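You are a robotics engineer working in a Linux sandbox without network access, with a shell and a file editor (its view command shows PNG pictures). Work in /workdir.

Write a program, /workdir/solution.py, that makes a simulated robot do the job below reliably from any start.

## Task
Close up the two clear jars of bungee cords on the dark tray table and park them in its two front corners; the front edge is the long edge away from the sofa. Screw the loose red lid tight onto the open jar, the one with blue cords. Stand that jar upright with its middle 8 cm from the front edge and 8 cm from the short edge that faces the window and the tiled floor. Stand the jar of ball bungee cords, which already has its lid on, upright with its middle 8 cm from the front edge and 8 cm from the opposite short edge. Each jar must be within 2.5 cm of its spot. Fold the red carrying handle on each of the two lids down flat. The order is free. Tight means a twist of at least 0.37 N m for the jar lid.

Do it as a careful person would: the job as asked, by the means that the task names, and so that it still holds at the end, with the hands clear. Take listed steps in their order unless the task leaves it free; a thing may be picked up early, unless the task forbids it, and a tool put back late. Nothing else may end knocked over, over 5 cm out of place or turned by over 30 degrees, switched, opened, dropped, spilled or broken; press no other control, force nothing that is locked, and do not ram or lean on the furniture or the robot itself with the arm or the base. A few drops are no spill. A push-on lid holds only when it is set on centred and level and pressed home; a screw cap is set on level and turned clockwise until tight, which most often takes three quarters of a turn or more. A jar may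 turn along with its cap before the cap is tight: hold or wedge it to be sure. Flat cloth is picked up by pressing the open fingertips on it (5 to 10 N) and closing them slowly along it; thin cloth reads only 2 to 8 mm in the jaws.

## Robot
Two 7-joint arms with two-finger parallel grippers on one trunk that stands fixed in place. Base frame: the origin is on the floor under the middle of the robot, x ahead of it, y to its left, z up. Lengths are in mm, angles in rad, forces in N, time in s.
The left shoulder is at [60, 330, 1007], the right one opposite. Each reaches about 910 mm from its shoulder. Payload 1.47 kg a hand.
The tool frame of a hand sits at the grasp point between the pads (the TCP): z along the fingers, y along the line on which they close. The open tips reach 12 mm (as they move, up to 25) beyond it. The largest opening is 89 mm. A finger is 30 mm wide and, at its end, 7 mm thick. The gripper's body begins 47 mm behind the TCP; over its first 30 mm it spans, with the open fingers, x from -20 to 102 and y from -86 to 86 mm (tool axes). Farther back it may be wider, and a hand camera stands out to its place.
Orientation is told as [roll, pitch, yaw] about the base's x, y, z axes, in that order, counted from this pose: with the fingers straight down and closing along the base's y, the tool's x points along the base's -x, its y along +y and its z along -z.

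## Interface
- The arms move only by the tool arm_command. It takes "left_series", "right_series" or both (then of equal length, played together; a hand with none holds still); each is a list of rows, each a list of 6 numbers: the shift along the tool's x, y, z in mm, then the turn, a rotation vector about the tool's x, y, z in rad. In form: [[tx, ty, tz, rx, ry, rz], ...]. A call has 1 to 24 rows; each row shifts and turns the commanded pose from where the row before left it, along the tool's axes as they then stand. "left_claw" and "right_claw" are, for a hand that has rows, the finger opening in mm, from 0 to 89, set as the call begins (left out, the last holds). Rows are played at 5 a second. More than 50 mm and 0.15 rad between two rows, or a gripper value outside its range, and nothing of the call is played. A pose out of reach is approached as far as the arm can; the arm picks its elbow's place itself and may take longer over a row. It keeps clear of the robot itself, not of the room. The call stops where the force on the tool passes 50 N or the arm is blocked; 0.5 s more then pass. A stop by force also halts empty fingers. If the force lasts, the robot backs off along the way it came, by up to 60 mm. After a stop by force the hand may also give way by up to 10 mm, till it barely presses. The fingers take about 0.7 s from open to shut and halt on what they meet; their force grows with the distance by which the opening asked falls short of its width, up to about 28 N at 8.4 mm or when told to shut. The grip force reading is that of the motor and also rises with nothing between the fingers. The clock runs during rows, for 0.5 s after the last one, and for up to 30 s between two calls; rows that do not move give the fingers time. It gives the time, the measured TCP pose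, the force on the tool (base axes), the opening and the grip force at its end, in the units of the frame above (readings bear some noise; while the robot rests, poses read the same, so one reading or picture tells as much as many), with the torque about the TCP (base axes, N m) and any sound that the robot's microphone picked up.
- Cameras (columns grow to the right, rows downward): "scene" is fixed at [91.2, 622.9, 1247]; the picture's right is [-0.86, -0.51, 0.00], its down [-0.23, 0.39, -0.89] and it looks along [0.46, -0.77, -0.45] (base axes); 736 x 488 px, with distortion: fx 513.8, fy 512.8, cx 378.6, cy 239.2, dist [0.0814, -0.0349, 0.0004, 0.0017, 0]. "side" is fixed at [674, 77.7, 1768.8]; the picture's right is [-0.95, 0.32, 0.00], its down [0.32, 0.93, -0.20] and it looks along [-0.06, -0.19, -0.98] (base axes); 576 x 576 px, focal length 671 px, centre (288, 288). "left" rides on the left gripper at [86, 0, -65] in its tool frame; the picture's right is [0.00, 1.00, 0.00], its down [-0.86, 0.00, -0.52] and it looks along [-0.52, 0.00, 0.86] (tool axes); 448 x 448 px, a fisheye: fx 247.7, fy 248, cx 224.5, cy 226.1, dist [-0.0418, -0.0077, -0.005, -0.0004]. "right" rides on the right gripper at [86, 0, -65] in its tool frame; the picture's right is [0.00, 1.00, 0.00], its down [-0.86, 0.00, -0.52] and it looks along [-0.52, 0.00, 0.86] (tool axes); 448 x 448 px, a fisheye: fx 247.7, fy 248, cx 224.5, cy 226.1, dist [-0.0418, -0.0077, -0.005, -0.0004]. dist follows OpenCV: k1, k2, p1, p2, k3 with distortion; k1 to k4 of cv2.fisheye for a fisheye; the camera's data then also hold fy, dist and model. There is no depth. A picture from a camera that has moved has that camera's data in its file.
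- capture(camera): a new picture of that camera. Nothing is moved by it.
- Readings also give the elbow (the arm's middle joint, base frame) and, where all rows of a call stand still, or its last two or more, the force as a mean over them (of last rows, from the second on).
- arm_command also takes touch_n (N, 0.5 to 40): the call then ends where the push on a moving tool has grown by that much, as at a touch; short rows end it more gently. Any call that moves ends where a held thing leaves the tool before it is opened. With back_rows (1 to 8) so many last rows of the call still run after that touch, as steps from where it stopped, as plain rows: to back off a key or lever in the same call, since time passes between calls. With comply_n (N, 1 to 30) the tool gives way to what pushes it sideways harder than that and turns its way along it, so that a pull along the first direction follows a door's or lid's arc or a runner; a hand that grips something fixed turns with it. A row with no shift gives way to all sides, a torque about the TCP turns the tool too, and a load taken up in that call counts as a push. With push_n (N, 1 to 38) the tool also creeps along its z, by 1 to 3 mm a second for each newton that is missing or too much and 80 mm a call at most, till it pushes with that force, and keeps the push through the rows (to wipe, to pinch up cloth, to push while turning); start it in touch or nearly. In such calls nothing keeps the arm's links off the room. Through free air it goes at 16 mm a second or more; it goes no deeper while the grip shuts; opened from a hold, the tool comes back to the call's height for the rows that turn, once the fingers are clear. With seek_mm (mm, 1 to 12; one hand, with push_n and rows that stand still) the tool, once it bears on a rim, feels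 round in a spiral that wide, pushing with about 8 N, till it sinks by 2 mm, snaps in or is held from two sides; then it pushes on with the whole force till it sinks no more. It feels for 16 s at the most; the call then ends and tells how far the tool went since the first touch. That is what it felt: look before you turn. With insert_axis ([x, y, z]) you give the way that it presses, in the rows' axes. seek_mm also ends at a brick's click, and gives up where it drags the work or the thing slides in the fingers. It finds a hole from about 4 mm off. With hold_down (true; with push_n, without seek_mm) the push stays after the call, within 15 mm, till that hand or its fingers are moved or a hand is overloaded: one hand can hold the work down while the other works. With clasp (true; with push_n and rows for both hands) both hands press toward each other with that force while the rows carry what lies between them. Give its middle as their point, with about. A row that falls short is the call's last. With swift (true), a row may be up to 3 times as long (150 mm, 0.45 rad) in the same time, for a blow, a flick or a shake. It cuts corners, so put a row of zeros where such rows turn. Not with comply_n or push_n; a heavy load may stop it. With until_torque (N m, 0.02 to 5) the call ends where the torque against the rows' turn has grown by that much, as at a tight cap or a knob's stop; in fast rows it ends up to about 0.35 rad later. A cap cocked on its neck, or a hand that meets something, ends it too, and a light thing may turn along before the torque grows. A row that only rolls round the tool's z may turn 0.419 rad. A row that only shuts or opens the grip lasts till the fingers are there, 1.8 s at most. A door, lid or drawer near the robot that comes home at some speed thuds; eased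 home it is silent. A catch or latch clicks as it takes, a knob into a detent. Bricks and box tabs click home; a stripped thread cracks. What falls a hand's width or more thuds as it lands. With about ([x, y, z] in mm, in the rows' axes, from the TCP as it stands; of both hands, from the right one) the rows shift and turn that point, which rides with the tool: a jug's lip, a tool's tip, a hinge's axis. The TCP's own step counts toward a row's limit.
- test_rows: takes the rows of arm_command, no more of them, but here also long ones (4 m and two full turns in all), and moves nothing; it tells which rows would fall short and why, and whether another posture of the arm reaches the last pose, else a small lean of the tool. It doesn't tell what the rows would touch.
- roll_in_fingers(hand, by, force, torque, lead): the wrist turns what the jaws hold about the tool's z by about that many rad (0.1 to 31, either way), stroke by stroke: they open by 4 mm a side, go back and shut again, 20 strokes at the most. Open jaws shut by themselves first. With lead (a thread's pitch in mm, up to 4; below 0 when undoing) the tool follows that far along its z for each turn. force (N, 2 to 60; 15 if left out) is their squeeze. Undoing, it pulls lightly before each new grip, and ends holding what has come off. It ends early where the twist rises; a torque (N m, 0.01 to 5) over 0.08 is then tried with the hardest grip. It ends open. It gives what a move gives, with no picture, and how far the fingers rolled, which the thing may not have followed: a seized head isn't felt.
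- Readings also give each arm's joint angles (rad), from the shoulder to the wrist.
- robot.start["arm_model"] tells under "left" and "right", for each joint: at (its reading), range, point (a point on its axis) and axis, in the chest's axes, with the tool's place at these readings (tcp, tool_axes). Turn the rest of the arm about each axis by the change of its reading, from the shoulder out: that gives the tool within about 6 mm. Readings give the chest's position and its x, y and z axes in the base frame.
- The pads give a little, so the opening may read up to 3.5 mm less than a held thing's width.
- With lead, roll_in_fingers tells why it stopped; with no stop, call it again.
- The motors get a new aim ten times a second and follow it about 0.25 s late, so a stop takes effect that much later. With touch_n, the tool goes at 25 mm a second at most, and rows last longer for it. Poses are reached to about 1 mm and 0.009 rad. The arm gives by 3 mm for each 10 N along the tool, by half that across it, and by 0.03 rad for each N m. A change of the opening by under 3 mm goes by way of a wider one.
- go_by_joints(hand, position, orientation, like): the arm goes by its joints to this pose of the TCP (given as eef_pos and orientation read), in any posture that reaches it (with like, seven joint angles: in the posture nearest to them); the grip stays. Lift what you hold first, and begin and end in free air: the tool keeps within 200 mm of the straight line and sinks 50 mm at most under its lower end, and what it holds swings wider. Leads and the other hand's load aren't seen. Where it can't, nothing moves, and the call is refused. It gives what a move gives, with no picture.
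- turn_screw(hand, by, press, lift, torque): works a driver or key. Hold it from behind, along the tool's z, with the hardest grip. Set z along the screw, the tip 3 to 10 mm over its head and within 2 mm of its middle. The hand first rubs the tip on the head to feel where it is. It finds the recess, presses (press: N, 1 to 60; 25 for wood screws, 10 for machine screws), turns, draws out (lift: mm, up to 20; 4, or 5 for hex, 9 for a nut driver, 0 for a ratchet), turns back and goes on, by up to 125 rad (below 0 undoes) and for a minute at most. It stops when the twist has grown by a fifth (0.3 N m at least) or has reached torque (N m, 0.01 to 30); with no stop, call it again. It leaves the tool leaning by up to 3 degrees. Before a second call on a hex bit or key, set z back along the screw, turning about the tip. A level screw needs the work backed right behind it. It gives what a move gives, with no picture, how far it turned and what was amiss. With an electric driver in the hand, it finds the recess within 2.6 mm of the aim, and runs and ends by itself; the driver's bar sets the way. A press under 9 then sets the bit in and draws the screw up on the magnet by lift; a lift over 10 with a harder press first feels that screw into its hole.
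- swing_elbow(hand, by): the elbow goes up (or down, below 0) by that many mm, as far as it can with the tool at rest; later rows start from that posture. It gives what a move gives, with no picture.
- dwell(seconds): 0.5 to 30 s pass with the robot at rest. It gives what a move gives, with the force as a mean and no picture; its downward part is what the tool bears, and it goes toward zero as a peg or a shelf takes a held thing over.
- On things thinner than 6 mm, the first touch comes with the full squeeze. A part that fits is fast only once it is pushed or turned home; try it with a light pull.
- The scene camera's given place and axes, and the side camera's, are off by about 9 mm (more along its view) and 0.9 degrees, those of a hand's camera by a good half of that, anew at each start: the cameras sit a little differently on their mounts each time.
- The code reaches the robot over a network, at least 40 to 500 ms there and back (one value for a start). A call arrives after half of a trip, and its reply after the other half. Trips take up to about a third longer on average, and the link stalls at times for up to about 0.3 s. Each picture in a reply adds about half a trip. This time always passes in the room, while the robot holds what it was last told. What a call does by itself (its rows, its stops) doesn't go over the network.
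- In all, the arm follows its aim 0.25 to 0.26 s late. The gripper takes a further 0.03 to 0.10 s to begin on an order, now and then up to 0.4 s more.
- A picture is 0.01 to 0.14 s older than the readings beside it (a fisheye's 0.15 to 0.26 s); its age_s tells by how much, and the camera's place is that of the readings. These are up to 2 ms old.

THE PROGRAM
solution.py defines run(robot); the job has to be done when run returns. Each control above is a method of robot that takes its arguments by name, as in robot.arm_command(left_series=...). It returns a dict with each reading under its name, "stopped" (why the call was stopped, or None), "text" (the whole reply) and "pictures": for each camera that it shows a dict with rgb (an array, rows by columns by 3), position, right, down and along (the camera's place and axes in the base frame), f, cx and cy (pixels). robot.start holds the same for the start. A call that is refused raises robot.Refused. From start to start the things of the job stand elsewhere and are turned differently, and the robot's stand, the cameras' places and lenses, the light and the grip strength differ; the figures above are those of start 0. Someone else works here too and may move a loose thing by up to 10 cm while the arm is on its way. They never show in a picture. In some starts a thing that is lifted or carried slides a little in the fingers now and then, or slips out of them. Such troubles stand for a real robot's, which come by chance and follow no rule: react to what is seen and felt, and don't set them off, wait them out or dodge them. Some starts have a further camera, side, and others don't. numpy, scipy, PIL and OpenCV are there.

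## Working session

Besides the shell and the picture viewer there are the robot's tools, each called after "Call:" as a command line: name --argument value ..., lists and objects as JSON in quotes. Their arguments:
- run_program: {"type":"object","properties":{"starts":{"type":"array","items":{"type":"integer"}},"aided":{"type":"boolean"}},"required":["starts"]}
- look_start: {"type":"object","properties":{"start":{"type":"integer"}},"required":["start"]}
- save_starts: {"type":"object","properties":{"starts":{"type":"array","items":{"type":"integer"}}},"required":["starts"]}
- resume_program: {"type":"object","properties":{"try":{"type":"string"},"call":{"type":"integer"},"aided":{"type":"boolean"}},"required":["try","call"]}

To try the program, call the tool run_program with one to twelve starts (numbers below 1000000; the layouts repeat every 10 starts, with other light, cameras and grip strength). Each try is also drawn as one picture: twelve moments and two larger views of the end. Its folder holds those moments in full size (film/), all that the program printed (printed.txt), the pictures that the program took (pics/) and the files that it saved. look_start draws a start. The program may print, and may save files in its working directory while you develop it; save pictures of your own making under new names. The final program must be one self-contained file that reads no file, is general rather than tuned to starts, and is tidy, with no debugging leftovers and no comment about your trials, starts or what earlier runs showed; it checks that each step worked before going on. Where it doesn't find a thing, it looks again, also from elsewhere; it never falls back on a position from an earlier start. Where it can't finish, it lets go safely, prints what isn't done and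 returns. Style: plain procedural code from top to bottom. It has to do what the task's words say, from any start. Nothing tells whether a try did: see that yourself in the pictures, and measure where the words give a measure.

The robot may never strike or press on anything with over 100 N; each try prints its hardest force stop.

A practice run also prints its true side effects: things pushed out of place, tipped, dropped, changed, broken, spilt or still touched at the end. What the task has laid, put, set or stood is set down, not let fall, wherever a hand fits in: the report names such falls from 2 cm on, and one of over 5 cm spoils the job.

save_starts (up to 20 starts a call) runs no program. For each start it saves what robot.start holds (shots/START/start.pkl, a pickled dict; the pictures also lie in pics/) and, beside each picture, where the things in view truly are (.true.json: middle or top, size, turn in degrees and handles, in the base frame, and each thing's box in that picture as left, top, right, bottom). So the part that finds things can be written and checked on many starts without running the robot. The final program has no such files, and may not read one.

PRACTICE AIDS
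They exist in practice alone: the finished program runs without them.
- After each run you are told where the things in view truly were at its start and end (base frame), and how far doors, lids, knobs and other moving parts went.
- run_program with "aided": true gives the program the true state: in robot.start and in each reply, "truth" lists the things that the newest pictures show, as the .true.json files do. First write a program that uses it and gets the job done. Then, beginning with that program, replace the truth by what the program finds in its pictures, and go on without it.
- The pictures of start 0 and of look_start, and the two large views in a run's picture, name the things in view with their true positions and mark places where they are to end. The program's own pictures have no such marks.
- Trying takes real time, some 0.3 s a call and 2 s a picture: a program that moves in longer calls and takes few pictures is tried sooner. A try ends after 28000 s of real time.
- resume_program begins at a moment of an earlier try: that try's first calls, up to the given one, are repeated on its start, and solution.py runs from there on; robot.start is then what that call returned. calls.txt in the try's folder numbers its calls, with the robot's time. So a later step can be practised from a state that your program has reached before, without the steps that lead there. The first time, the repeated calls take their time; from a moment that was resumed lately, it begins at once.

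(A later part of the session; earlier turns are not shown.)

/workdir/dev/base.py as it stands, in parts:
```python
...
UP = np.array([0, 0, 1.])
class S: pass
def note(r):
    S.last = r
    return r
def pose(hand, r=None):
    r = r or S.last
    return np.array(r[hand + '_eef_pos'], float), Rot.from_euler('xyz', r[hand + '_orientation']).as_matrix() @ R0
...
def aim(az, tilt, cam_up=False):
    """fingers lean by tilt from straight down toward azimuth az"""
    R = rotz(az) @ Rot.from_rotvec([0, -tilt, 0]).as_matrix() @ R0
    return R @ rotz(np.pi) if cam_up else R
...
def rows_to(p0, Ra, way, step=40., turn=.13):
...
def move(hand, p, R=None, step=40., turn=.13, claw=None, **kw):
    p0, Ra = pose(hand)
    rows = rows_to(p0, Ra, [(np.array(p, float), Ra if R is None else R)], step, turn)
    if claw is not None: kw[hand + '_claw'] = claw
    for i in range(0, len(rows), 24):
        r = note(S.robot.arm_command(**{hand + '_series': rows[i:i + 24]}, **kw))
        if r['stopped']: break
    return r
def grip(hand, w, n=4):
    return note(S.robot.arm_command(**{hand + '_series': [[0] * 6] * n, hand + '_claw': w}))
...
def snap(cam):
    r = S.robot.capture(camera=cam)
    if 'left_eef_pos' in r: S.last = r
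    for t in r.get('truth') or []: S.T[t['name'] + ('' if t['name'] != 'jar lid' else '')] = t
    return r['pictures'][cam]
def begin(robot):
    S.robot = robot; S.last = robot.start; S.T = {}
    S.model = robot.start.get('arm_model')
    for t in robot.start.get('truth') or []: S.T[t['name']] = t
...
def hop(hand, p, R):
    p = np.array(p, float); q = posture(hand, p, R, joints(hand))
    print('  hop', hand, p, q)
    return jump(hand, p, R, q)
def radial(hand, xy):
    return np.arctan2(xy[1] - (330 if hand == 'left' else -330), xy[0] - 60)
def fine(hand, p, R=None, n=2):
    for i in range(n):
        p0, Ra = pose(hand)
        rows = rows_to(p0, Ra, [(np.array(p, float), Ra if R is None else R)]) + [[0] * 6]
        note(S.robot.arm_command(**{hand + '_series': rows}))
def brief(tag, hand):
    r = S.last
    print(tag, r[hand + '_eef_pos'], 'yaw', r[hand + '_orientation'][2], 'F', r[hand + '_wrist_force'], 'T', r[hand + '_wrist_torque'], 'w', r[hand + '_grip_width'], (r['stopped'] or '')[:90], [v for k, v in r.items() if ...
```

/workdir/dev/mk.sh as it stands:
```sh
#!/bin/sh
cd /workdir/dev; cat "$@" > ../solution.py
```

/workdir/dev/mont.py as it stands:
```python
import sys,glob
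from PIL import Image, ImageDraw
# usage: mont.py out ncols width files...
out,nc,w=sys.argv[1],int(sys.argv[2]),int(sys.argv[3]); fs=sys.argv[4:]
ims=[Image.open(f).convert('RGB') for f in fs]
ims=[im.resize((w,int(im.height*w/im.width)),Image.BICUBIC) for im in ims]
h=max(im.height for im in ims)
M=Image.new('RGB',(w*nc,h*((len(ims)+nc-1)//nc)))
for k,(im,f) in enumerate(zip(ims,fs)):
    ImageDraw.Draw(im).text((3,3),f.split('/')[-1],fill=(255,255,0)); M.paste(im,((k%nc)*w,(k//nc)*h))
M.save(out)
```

Call:
resume_program --try "runs/005_start3" --call 58 --aided true

```text
start 3: the program ran to its end; ended at 120 s after 15 calls; force stops 0; side effects: jar is still touched; jar/cap is still touched; picture: runs/006_start3/film.png
truly, at the start (base frame, mm): blue-cord bungee jar middle [707.0, 36.0, 767.0], turned -90.0 degrees; tray table top [707.0, -50.0, 660.0], turned -90.0 degrees; blue-cord bungee jar handle middle [669.0, 156.0, 702.0], turned to 90.0 degrees (shut 0.0, open 100.0); ball bungee jar middle [737.0, -144.0, 767.0], turned -90.0 degrees; ball bungee jar handle middle [737.0, -145.0, 899.0], turned to 90.0 degrees (shut 0.0, open 100.0); jar lid middle [737.0, -144.0, 868.0], turned -90.0 degrees
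truly, at the end (base frame, mm): blue-cord bungee jar middle [562.0, 1.0, 767.0], turned -92.0 degrees; tray table top [707.0, -50.0, 660.0], turned -90.0 degrees; blue-cord bungee jar handle middle [562.0, 3.0, 899.0], turned to 90.0 degrees (shut 0.0, open 100.0); ball bungee jar middle [737.0, -144.0, 767.0], turned -90.0 degrees; ball bungee jar handle middle [737.0, -145.0, 899.0], turned to 90.0 degrees (shut 0.0, open 100.0); jar lid middle [562.0, 1.0, 868.0], turned 164.0 degrees; strapped blue-cord bungee bundle middle [562.0, 1.0, 754.0], turned -2.0 degrees; jar lid middle [737.0, -144.0, 868.0], turned -90.0 degrees; strapped ball bungee bundle middle [737.0, -144.0, 754.0], turned -58.0 degrees
truly, parts that move: blue-cord bungee jar handle turns from 0 (shut) to 100 (open) degrees: 90 at the start, 90 to 90 on the way, 90 at the end; ball bungee jar handle turns from 0 (shut) to 100 (open) degrees: 90 at the start, 90 to 90 on the way, 90 at the end
yaw -2.599 F [-1.8, 0.3, 4.3] T [0.0, -0.02, 0.03] w 73.7  []
      R [1.3, 0.3, -1.4] [0.07, -0.03, -0.01] [558.9, -1.4, 780.7] 1.148
turn [562.0, 1.6, 875.4] yaw -2.998 F [-1.2, -0.6, 5.2] T [0.01, 0.14, 0.03] w 73.7  []
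      R [0.1, -0.4, -1.5] [-0.27, 0.01, -0.16] [559.0, -1.5, 780.7] 0.777
turn [561.7, 1.8, 875.0] yaw 2.885 F [-0.7, 0.6, 6.2] T [0.08, 0.38, 0.0] w 73.7  []
      R [0.8, -1.3, -2.2] [0.0, -0.4, -0.08] [558.9, -1.4, 780.6] 0.401
turn [561.6, 1.8, 874.8] yaw 2.487 F [0.2, 0.4, 4.2] T [0.0, 0.08, -0.05] w 73.7  []
      R [-0.1, -0.4, 0.3] [0.16, -0.22, 0.12] [558.8, -1.4, 780.6] 0.03
turn [561.4, 1.5, 874.5] yaw 2.082 F [-0.2, -0.1, 4.6] T [0.32, 0.29, 0.08] w 73.7  []
      R [-1.8, -0.1, 1.6] [-0.45, -0.08, -0.18] [558.4, -1.7, 780.4] -0.347
turn [561.0, 1.6, 874.3] yaw 1.719 F [-0.8, -0.4, 0.7] T [0.13, 0.04, -0.38] w 73.7 stopped in row 5 (left hand): the torque grew by the amount asked; the commanded pose is n []
      R [0.9, -0.4, -0.1] [-0.06, 0.09, 0.43] [558.1, -1.3, 780.5] -0.686
more [561.7, 1.5, 874.5] yaw 1.698 F [0.6, 0.0, 0.4] T [-0.02, -0.02, 0.31] w 73.7  []
      R [0.3, -0.5, 0.2] [-0.05, 0.08, -0.26] [558.7, -1.7, 780.5] -0.707
more [561.8, 1.4, 874.5] yaw 1.665 F [-0.7, -0.4, -0.2] T [0.06, -0.12, 0.54] w 73.7  []
      R [0.9, 0.5, 0.1] [-0.15, 0.07, -0.53] [558.7, -1.8, 780.5] -0.738
more [561.5, 1.7, 874.6] yaw 1.625 F [0.3, -1.9, 0.1] T [0.13, -0.21, 0.48] w 73.7  []
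      R [-0.6, 0.8, 0.6] [-0.36, 0.11, -0.49] [558.5, -1.6, 780.5] -0.775
more [561.7, 1.6, 874.5] yaw 1.586 F [0.0, -1.9, -0.3] T [0.12, -0.22, 0.56] w 73.7  []
      R [0.5, 0.6, 2.4] [-0.28, 0.13, -0.48] [558.7, -1.7, 780.5] -0.812
more [561.8, 1.5, 874.5] yaw 1.546 F [0.3, 0.1, 0.5] T [-0.07, 0.08, 0.72] w 73.7  []
      R [0.7, 0.8, -1.4] [0.18, -0.04, -0.68] [558.7, -1.7, 780.5] -0.846
right_gripper_force: 27.3
right_joint angles: [0.721, 1.038, -0.312, 2.136, -0.291, -1.358, -2.882]
right_elbow: [277.9, -163.3, 1115.7]
left joints allow a turn about the tool's z of: [2.443, -4.189]
chest position: [0.0, -0.0, 1007.1]
chest axes: [[1.0, 0.0, 0.0], [0.0, 1.0, 0.0], [0.0, 0.0, 1.0]]
{'name': 'blue-cord bungee jar handle', 'centre': [562.0, 3.0, 899.0], 'handles': [[562.0, 1.0, 909.0]], 'moves': 'turns', 'axis': [0.24, 0.97, 0.0], 'pivot': [562.0, 1.0, 878.0], 'now': 90.0, 'shut_open': [0.0, 100.0]} {'name': 'blue-cord bungee jar', 'centre': [562.0, 1.0, 767.0], 'size': [71.0, 71.0, 215.0], 'yaw': -92.0, 'tilt': 0, 'foot_top_z': [660.0, 875.0]}
```

```bash
cd /workdir/dev;  cat > e3.py <<'E'
def run(robot):
    begin(robot)
    T = S.T
    def cmd(tag, rows, **kw):
        t = S.last['time']; note(robot.arm_command(left_series=rows, **kw)); brief(tag, 'left'); print('      dt %.1f' % (S.last['time'] - t), [l for l in S.last['text'].split('\n') if not l.startswith(('left_', 'right_', 'chest', 'time', 'left joints', 'stopped in'))])
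    Z = [[0] * 6]
    R = pose('left')[1]
    for off in ((0, 0), (2, 0), (0, -3), (-3, 3), (4, 3)):
        fine('left', [562 + off[0], 1 + off[1], 901], R); brief(off, 'left')
        move('left', [562 + off[0], 1 + off[1], 878], touch_n=3, step=3); brief('touch', 'left')
        cmd('seek', Z * 4, push_n=8, seek_mm=7)
        move('left', pose('left')[0] + [0, 0, 24], step=5); brief('up', 'left')
    snap('scene'); print(T['blue-cord bungee jar handle'], T['blue-cord bungee jar'])
E
./mk.sh base.py e3.py
```

```text
(no output)
```

Call:
resume_program --try "runs/004_start3" --call 25 --aided true

```text
start 3: the program ran to its end; ended at 127 s after 26 calls; force stops 0; side effects: jar is still touched; jar/cap is still touched; picture: runs/007_start3/film.png
truly, at the start (base frame, mm): blue-cord bungee jar middle [707.0, 36.0, 767.0], turned -90.0 degrees; tray table top [707.0, -50.0, 660.0], turned -90.0 degrees; blue-cord bungee jar handle middle [669.0, 156.0, 702.0], turned to 90.0 degrees (shut 0.0, open 100.0); ball bungee jar middle [737.0, -144.0, 767.0], turned -90.0 degrees; ball bungee jar handle middle [737.0, -145.0, 899.0], turned to 90.0 degrees (shut 0.0, open 100.0); jar lid middle [737.0, -144.0, 868.0], turned -90.0 degrees
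truly, at the end (base frame, mm): blue-cord bungee jar middle [562.0, 3.0, 768.0], turned -90.0 degrees; tray table top [707.0, -50.0, 660.0], turned -90.0 degrees; blue-cord bungee jar handle middle [563.0, 3.0, 927.0], turned to 90.0 degrees (shut 0.0, open 100.0); ball bungee jar middle [737.0, -144.0, 767.0], turned -90.0 degrees; ball bungee jar handle middle [737.0, -145.0, 899.0], turned to 90.0 degrees (shut 0.0, open 100.0); jar lid middle [563.0, 3.0, 896.0], turned -86.0 degrees; strapped blue-cord bungee bundle middle [562.0, 3.0, 754.0], turned 0.0 degrees; strapped ball bungee bundle middle [737.0, -144.0, 754.0], turned -58.0 degrees; jar lid middle [737.0, -144.0, 868.0], turned -90.0 degrees
truly, parts that move: blue-cord bungee jar handle turns from 0 (shut) to 100 (open) degrees: 90 at the start, 90 to 90 on the way, 90 at the end; ball bungee jar handle turns from 0 (shut) to 100 (open) degrees: 90 at the start, 90 to 90 on the way, 90 at the end
, -0.04, -0.04] w 75.1 stopped in row 4 (left hand): it sank and bears again, or is held from two sides; the comm []
      dt 12.7 ['the left tool went since the first touch: [-1.7, 2.9, -14.0]']
up [562.5, 3.3, 906.1] yaw -1.368 F [0.3, -0.1, -0.1] T [-0.01, 0.01, -0.02] w 75.1  []
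(0, -3) [561.4, -2.1, 900.6] yaw -1.319 F [0.5, -0.3, 0.0] T [-0.01, -0.01, -0.01] w 75.1  []
touch [561.9, -1.2, 895.7] yaw -1.319 F [1.1, 0.4, -0.3] T [-0.01, -0.02, 0.02] w 75.1 stopped in row 4 (left hand): the force on the tool changed by as much as was asked; the c []
seek [562.7, 3.6, 881.9] yaw -1.327 F [-0.5, 0.0, 0.3] T [-0.04, -0.03, -0.05] w 75.1 stopped in row 4 (left hand): it sank and bears again, or is held from two sides; the comm []
      dt 11.8 ['the left tool went since the first touch: [0.6, 5.4, -13.5]']
up [562.7, 3.9, 905.0] yaw -1.327 F [0.6, -0.2, 0.1] T [0.01, -0.02, 0.02] w 75.1  []
(-3, 3) [559.0, 3.8, 900.8] yaw -1.32 F [-0.1, -0.4, 0.0] T [-0.02, -0.02, 0.05] w 75.1  []
touch [558.7, 2.6, 896.2] yaw -1.318 F [-0.1, 0.1, 0.2] T [-0.01, 0.0, 0.05] w 75.1 stopped in row 4 (left hand): the force on the tool changed by as much as was asked; the c []
seek [562.8, 4.2, 881.8] yaw -1.344 F [0.4, -1.0, 0.7] T [-0.04, 0.0, -0.02] w 74.7 stopped in row 4 (left hand): it sank and bears again, or is held from two sides; the comm []
      dt 13.1 ['the left tool went since the first touch: [3.6, 2.0, -13.8]']
up [564.9, 4.1, 906.1] yaw -1.344 F [-0.2, 0.0, -0.7] T [-0.06, 0.0, -0.01] w 74.7  []
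(4, 3) [565.1, 3.6, 901.2] yaw -1.323 F [-0.4, -0.3, -0.5] T [-0.03, -0.01, 0.01] w 74.7  []
touch [565.9, 3.8, 895.9] yaw -1.321 F [0.4, -0.6, 0.3] T [0.0, 0.03, 0.02] w 74.7 stopped in row 4 (left hand): the force on the tool changed by as much as was asked; the c []
seek [562.8, 4.3, 881.8] yaw -1.328 F [0.0, -1.0, 0.5] T [-0.04, -0.09, -0.01] w 74.7 stopped in row 4 (left hand): it sank and bears again, or is held from two sides; the comm []
      dt 11.1 ['the left tool went since the first touch: [-3.3, 0.9, -14.0]']
up [563.2, 4.5, 906.3] yaw -1.328 F [-0.1, -0.4, 0.3] T [0.01, 0.02, 0.0] w 74.7  []
{'name': 'blue-cord bungee jar handle', 'centre': [563.0, 3.0, 927.0], 'handles': [[564.0, 3.0, 937.0]], 'moves': 'turns', 'axis': [-0.99, -0.1, 0.01], 'pivot': [564.0, 3.0, 906.0], 'now': 90.0, 'shut_open': [0.0, 100.0]} {'name': 'blue-cord bungee jar', 'centre': [562.0, 3.0, 768.0], 'size': [71.0, 71.0, 215.0], 'yaw': -90.0, 'tilt': 0, 'foot_top_z': [660.0, 875.0]}
```

```bash
cd /workdir; cat $(ls -d runs/* | tail -1)/printed.txt | cut -c1-330
```

```text
(0, 0) [561.9, 0.7, 900.6] yaw -1.321 F [0.6, -0.2, 0.2] T [0.0, -0.03, -0.03] w 75.1  []
touch [562.0, 1.1, 895.7] yaw -1.321 F [-0.2, 0.5, 1.5] T [0.0, 0.02, 0.0] w 75.1 stopped in row 5 (left hand): the force on the tool changed by as much as was asked; the c []
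seek [562.1, 3.5, 881.9] yaw -1.32 F [-0.5, -0.4, 0.9] T [-0.03, -0.06, -0.02] w 75.1 stopped in row 4 (left hand): it sank and bears again, or is held from two sides; the comm []
      dt 7.7 ['the left tool went since the first touch: [-0.2, 2.4, -14.0]']
up [562.2, 2.3, 905.7] yaw -1.318 F [0.2, 0.2, -0.2] T [-0.01, 0.01, -0.02] w 75.1  []
(2, 0) [563.7, 0.7, 901.1] yaw -1.319 F [-1.0, -0.3, 0.4] T [0.02, 0.03, -0.02] w 75.1  []
touch [563.1, 1.3, 896.1] yaw -1.319 F [-0.2, -0.1, 0.3] T [-0.01, -0.01, -0.02] w 75.1 stopped in row 3 (left hand): the force on the tool changed by as much as was asked; the c []
seek [561.9, 3.8, 881.7] yaw -1.37 F [-0.9, -0.7, 1.2] T [-0.02, -0.04, -0.04] w 75.1 stopped in row 4 (left hand): it sank and bears again, or is held from two sides; the comm []
      dt 12.7 ['the left tool went since the first touch: [-1.7, 2.9, -14.0]']
up [562.5, 3.3, 906.1] yaw -1.368 F [0.3, -0.1, -0.1] T [-0.01, 0.01, -0.02] w 75.1  []
(0, -3) [561.4, -2.1, 900.6] yaw -1.319 F [0.5, -0.3, 0.0] T [-0.01, -0.01, -0.01] w 75.1  []
touch [561.9, -1.2, 895.7] yaw -1.319 F [1.1, 0.4, -0.3] T [-0.01, -0.02, 0.02] w 75.1 stopped in row 4 (left hand): the force on the tool changed by as much as was asked; the c []
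seek [562.7, 3.6, 881.9] yaw -1.327 F [-0.5, 0.0, 0.3] T [-0.04, -0.03, -0.05] w 75.1 stopped in row 4 (left hand): it sank and bears again, or is held from two sides; the comm []
      dt 11.8 ['the left tool went since the first touch: [0.6, 5.4, -13.5]']
up [562.7, 3.9, 905.0] yaw -1.327 F [0.6, -0.2, 0.1] T [0.01, -0.02, 0.02] w 75.1  []
(-3, 3) [559.0, 3.8, 900.8] yaw -1.32 F [-0.1, -0.4, 0.0] T [-0.02, -0.02, 0.05] w 75.1  []
touch [558.7, 2.6, 896.2] yaw -1.318 F [-0.1, 0.1, 0.2] T [-0.01, 0.0, 0.05] w 75.1 stopped in row 4 (left hand): the force on the tool changed by as much as was asked; the c []
seek [562.8, 4.2, 881.8] yaw -1.344 F [0.4, -1.0, 0.7] T [-0.04, 0.0, -0.02] w 74.7 stopped in row 4 (left hand): it sank and bears again, or is held from two sides; the comm []
      dt 13.1 ['the left tool went since the first touch: [3.6, 2.0, -13.8]']
up [564.9, 4.1, 906.1] yaw -1.344 F [-0.2, 0.0, -0.7] T [-0.06, 0.0, -0.01] w 74.7  []
(4, 3) [565.1, 3.6, 901.2] yaw -1.323 F [-0.4, -0.3, -0.5] T [-0.03, -0.01, 0.01] w 74.7  []
touch [565.9, 3.8, 895.9] yaw -1.321 F [0.4, -0.6, 0.3] T [0.0, 0.03, 0.02] w 74.7 stopped in row 4 (left hand): the force on the tool changed by as much as was asked; the c []
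seek [562.8, 4.3, 881.8] yaw -1.328 F [0.0, -1.0, 0.5] T [-0.04, -0.09, -0.01] w 74.7 stopped in row 4 (left hand): it sank and bears again, or is held from two sides; the comm []
      dt 11.1 ['the left tool went since the first touch: [-3.3, 0.9, -14.0]']
up [563.2, 4.5, 906.3] yaw -1.328 F [-0.1, -0.4, 0.3] T [0.01, 0.02, 0.0] w 74.7  []
{'name': 'blue-cord bungee jar handle', 'centre': [563.0, 3.0, 927.0], 'handles': [[564.0, 3.0, 937.0]], 'moves': 'turns', 'axis': [-0.99, -0.1, 0.01], 'pivot': [564.0, 3.0, 906.0], 'now': 90.0, 'shut_open': [0.0, 100.0]} {'name': 'blue-cord bungee jar', 'centre': [562.0, 3.0, 768.0], 'size': [71.0, 71.0, 215.0], 'yaw': -90.0, '
```

```bash
cd /workdir/dev; tail -2 ../runs/006_start3/calls.txt; cat > e3.py <<'E'
def run(robot):
    begin(robot)
    T = S.T
    Z = [[0] * 6]
    def cmd(tag, rows, **kw):
        note(robot.arm_command(left_series=rows, **kw)); brief(tag, 'left'); print('      R', S.last['right_wrist_force'], S.last['right_wrist_torque'])
    grip('left', 89); move('left', pose('left')[0] + [0, 0, 70]); grip('left', 0); snap('left'); snap('scene')
    h = T['blue-cord bungee jar handle']; c = np.array(h['pivot']); a = np.array(h['axis']); f = np.cross(UP, a)
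    Ra = pose('left')[1]
    y = f if Ra[:, 1] @ f > 0 else -f
    R = np.array([np.cross(y, -UP), y, -UP]).T; R = Rot.from_matrix(R).as_matrix()
    fine('left', c + 18 * f + [0, 0, 70], R)
    move('left', c + 18 * f + [0, 0, 15], touch_n=2, step=5); brief('top', 'left'); snap('left')
    tip = pose('left')[0][2] - c[2] - 1; print('tip', tip)
    fine('left', c + 18 * f + [0, 0, tip + 14], R)
    move('left', c - 10 * f + [0, 0, tip + 14], touch_n=2, step=2); brief('wrong', 'left'); print((pose('left')[0] - c) @ f); snap('scene'); print(T['blue-cord bungee jar handle'])
    move('left', c + 18 * f + [0, 0, tip + 14]); move('left', c + 18 * f + [0, 0, tip + 45]); move('left', c - 25 * f + [0, 0, tip + 45]); fine('left', c - 25 * f + [0, 0, tip + 14], R)
    for s in (-10, -5, 0, 5, 10, 15, 20):
        p0, Ra = pose('left')
        cmd(s, rows_to(p0, Ra, [(c + s * f + [0, 0, tip + 14], R)], step=1.5) + Z * 3)
    snap('scene'); print(T['blue-cord bungee jar handle']); snap('left')
    fine('left', c + 28 * f + [0, 0, tip + 20], R)
    move('left', c + 28 * f + [0, 0, tip - 3], touch_n=3, step=2); brief('press', 'left'); print(pose('left')[0][2] - c[2] - tip)
    move('left', c + 28 * f + [0, 0, tip + 60]); snap('left'); snap('scene'); print(T['blue-cord bungee jar handle'])
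    grip('left', 89); snap('left')
E
./mk.sh base.py e3.py
```

```text
72 119.2 s arm_command
73 119.5 s capture
```

Call:
resume_program --try "runs/006_start3" --call 73 --aided true

```text
start 3: the program ran to its end; ended at 168 s after 35 calls; force stops 0; side effects: jar is still touched; picture: runs/008_start3/film.png
truly, at the start (base frame, mm): blue-cord bungee jar middle [707.0, 36.0, 767.0], turned -90.0 degrees; tray table top [707.0, -50.0, 660.0], turned -90.0 degrees; blue-cord bungee jar handle middle [669.0, 156.0, 702.0], turned to 90.0 degrees (shut 0.0, open 100.0); ball bungee jar middle [737.0, -144.0, 767.0], turned -90.0 degrees; ball bungee jar handle middle [737.0, -145.0, 899.0], turned to 90.0 degrees (shut 0.0, open 100.0); jar lid middle [737.0, -144.0, 868.0], turned -90.0 degrees
truly, at the end (base frame, mm): blue-cord bungee jar middle [562.0, 2.0, 767.0], turned -91.0 degrees; tray table top [707.0, -50.0, 660.0], turned -90.0 degrees; blue-cord bungee jar handle middle [542.0, 7.0, 878.0], turned to -0.0 degrees (shut 0.0, open 100.0); ball bungee jar middle [737.0, -144.0, 767.0], turned -90.0 degrees; ball bungee jar handle middle [737.0, -145.0, 899.0], turned to 90.0 degrees (shut 0.0, open 100.0); strapped blue-cord bungee bundle middle [562.0, 2.0, 754.0], turned -1.0 degrees; jar lid middle [562.0, 2.0, 868.0], turned 166.0 degrees; strapped ball bungee bundle middle [737.0, -144.0, 754.0], turned -58.0 degrees; jar lid middle [737.0, -144.0, 868.0], turned -90.0 degrees
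truly, parts that move: blue-cord bungee jar handle turns from 0 (shut) to 100 (open) degrees: 90 at the start, -0 to 100 on the way, -0 at the end; ball bungee jar handle turns from 0 (shut) to 100 (open) degrees: 90 at the start, 90 to 90 on the way, 90 at the end
top [544.9, 4.6, 903.3] yaw 1.372 F [0.2, 0.1, -0.2] T [0.01, 0.0, 0.0] w 0.0 stopped in row 12 (left hand): the force on the tool changed by as much as was asked; the  []
tip 24.299999999999955
wrong [553.3, 3.1, 915.9] yaw 1.366 F [-1.3, 0.3, -0.7] T [0.0, 0.0, 0.02] w 0.0 stopped in row 7 (left hand): the force on the tool changed by as much as was asked; the c []
7.766000000000044
{'name': 'blue-cord bungee jar handle', 'centre': [566.0, 2.0, 898.0], 'handles': [[568.0, 0.0, 908.0]], 'moves': 'turns', 'axis': [0.2, 0.98, 0.0], 'pivot': [562.0, 1.0, 878.0], 'now': 100.0, 'shut_open': [0.0, 100.0]}
-10 [571.6, -0.1, 918.8] yaw 1.365 F [0.4, 0.5, -0.1] T [-0.01, 0.0, 0.0] w 0.0  []
      R [-0.3, -0.8, -0.7] [-0.03, -0.06, -0.01]
-5 [564.9, 1.8, 915.9] yaw 1.373 F [0.0, 0.1, -0.4] T [-0.04, 0.0, -0.06] w 0.0  []
      R [-0.5, 1.2, -0.8] [0.0, -0.05, 0.02]
0 [560.6, 2.0, 917.1] yaw 1.374 F [-1.0, 0.6, -0.1] T [0.0, 0.0, -0.01] w 0.0  []
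      R [0.5, 0.2, -1.1] [-0.03, -0.04, -0.01]
5 [557.3, 2.6, 916.1] yaw 1.366 F [-0.4, -1.4, 0.9] T [0.01, 0.0, 0.02] w 0.0  []
      R [0.1, 0.6, 0.0] [-0.04, -0.06, 0.01]
10 [550.6, 3.3, 915.0] yaw 1.366 F [-0.6, -0.4, 0.8] T [-0.02, -0.06, 0.0] w 0.0  []
      R [-0.5, 0.7, -0.8] [-0.07, -0.05, -0.03]
15 [545.9, 4.7, 917.4] yaw 1.375 F [0.9, -0.4, 0.6] T [0.01, 0.01, -0.02] w 0.0  []
      R [-0.5, -0.4, -1.0] [-0.05, -0.05, -0.01]
20 [541.9, 7.0, 916.4] yaw 1.368 F [0.1, -0.4, 0.3] T [-0.01, -0.03, -0.01] w 0.0  []
      R [0.2, 0.4, 0.0] [-0.08, -0.05, 0.01]
{'name': 'blue-cord bungee jar handle', 'centre': [544.0, 6.0, 887.0], 'handles': [[535.0, 7.0, 892.0]], 'moves': 'turns', 'axis': [0.2, 0.98, 0.0], 'pivot': [562.0, 1.0, 878.0], 'now': 26.1, 'shut_open': [0.0, 100.0]}
press [532.7, 8.4, 903.5] yaw 1.368 F [-0.3, -0.1, 0.5] T [-0.02, 0.0, 0.02] w 0.0 stopped in row 12 (left hand): the force on the tool changed by as much as was asked; the  []
1.2000000000000455
{'name': 'blue-cord bungee jar handle', 'centre': [542.0, 7.0, 878.0], 'handles': [[531.0, 8.0, 878.0]], 'moves': 'turns', 'axis': [0.2, 0.98, 0.0], 'pivot': [562.0, 2.0, 878.0], 'now': -0.0, 'shut_open': [0.0, 100.0]}
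```

```bash
cd /workdir; D=$(ls -d runs/* | tail -1); head -12 $D/printed.txt | cut -c1-250; python3 dev/mont.py view/a.png 3 500 $(ls $D/pics/*_left.png | grep -v 000_)
```

```text
top [544.9, 4.6, 903.3] yaw 1.372 F [0.2, 0.1, -0.2] T [0.01, 0.0, 0.0] w 0.0 stopped in row 12 (left hand): the force on the tool changed by as much as was asked; the  []
tip 24.299999999999955
wrong [553.3, 3.1, 915.9] yaw 1.366 F [-1.3, 0.3, -0.7] T [0.0, 0.0, 0.02] w 0.0 stopped in row 7 (left hand): the force on the tool changed by as much as was asked; the c []
7.766000000000044
{'name': 'blue-cord bungee jar handle', 'centre': [566.0, 2.0, 898.0], 'handles': [[568.0, 0.0, 908.0]], 'moves': 'turns', 'axis': [0.2, 0.98, 0.0], 'pivot': [562.0, 1.0, 878.0], 'now': 100.0, 'shut_open': [0.0, 100.0]}
-10 [571.6, -0.1, 918.8] yaw 1.365 F [0.4, 0.5, -0.1] T [-0.01, 0.0, 0.0] w 0.0  []
      R [-0.3, -0.8, -0.7] [-0.03, -0.06, -0.01]
-5 [564.9, 1.8, 915.9] yaw 1.373 F [0.0, 0.1, -0.4] T [-0.04, 0.0, -0.06] w 0.0  []
      R [-0.5, 1.2, -0.8] [0.0, -0.05, 0.02]
0 [560.6, 2.0, 917.1] yaw 1.374 F [-1.0, 0.6, -0.1] T [0.0, 0.0, -0.01] w 0.0  []
      R [0.5, 0.2, -1.1] [-0.03, -0.04, -0.01]
5 [557.3, 2.6, 916.1] yaw 1.366 F [-0.4, -1.4, 0.9] T [0.01, 0.0, 0.02] w 0.0  []
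```

View /workdir/view/a.png

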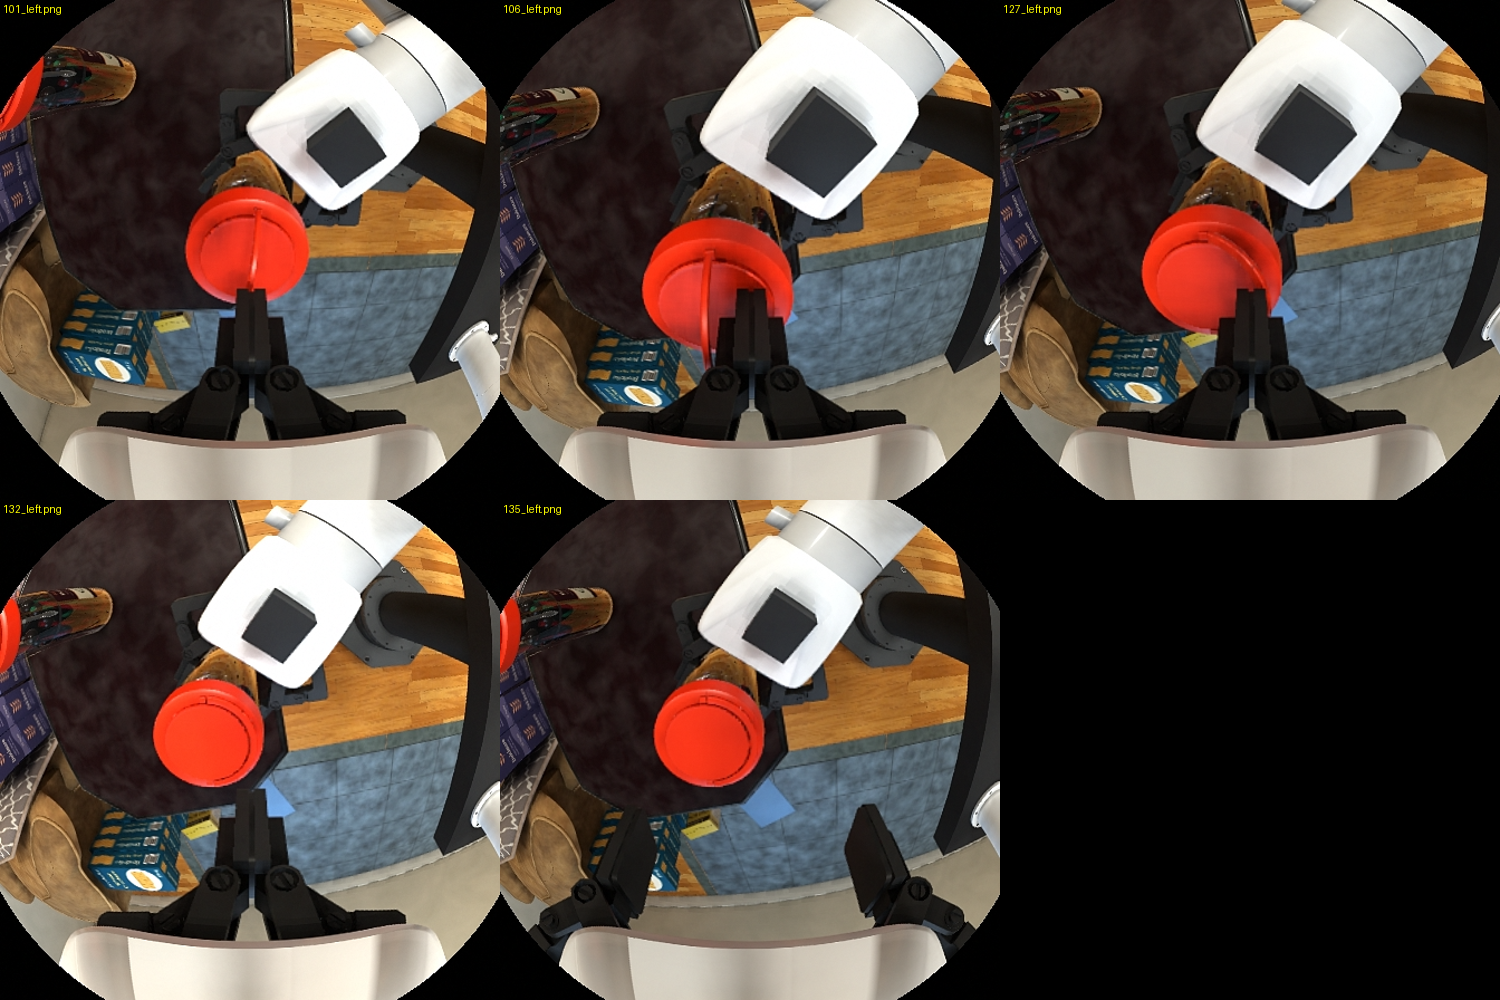

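```bash
cd /workdir/dev; cat > e4.py <<'E'
def run(robot):
    begin(robot)
    T = S.T
    blue = np.array(T['blue-cord bungee jar']['centre']); ball = np.array(T['ball bungee jar']['centre']); lid = np.array(T['blue-cord bungee jar handle']['pivot']); tab = np.array(T['tray table']['top'])
    C = np.array([86, 0, -65.]); out = []
    rng = np.random.default_rng(int(abs(robot.start['left_eef_pos'][0] * 10)))
    def park(h):
        s = 1 if h == 'left' else -1
        hop(h, [450, s * 450, 1080], aim(s * .3, .54, True))
    def view(tag, h, cam, daz=0, tilt=.54):
        cam = np.array(cam, float); sh = np.array([60, 330 if h == 'left' else -330, cam[2]])
        d = np.linalg.norm(cam - sh)
        if d > 850: cam = sh + (cam - sh) * 850 / d
        R = aim(radial(h, cam) + daz, tilt, True)
        try: hop(h, cam - R @ C, R)
        except Exception as e: print(tag, e); return
        p = snap(h); out.append(dict(tag=tag, hand=h, pic=p, pose=pose(h), truth=dict(S.T)))
    park('right')
    for h in ('left', 'right'):
        s = 1 if h == 'left' else -1
        view('s0', h, [tab[0] - 120, tab[1] + s * 150, 1150], s * -.5, .75)
        view('s1', h, [tab[0] - 100, tab[1] - s * 130, 1150], s * .7, .54)
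        view('s2', h, [tab[0] + 70, tab[1] + s * 30, 1130], s * -.5, .3)
        o = rng.normal(size=2) * 8
        view('blue', h, np.r_[blue[:2] + o, 1050])
        a = rng.uniform(0, 6.3)
        view('blue2', h, np.r_[blue[:2] + 45 * np.r_[np.cos(a), np.sin(a)], 1080])
        view('ball', h, np.r_[ball[:2], 1080])
        park(h)
    pickle.dump(dict(views=out, start=robot.start), open('views.pkl', 'wb'))
E
./mk.sh base.py e4.py
```

```text
(no output)
```

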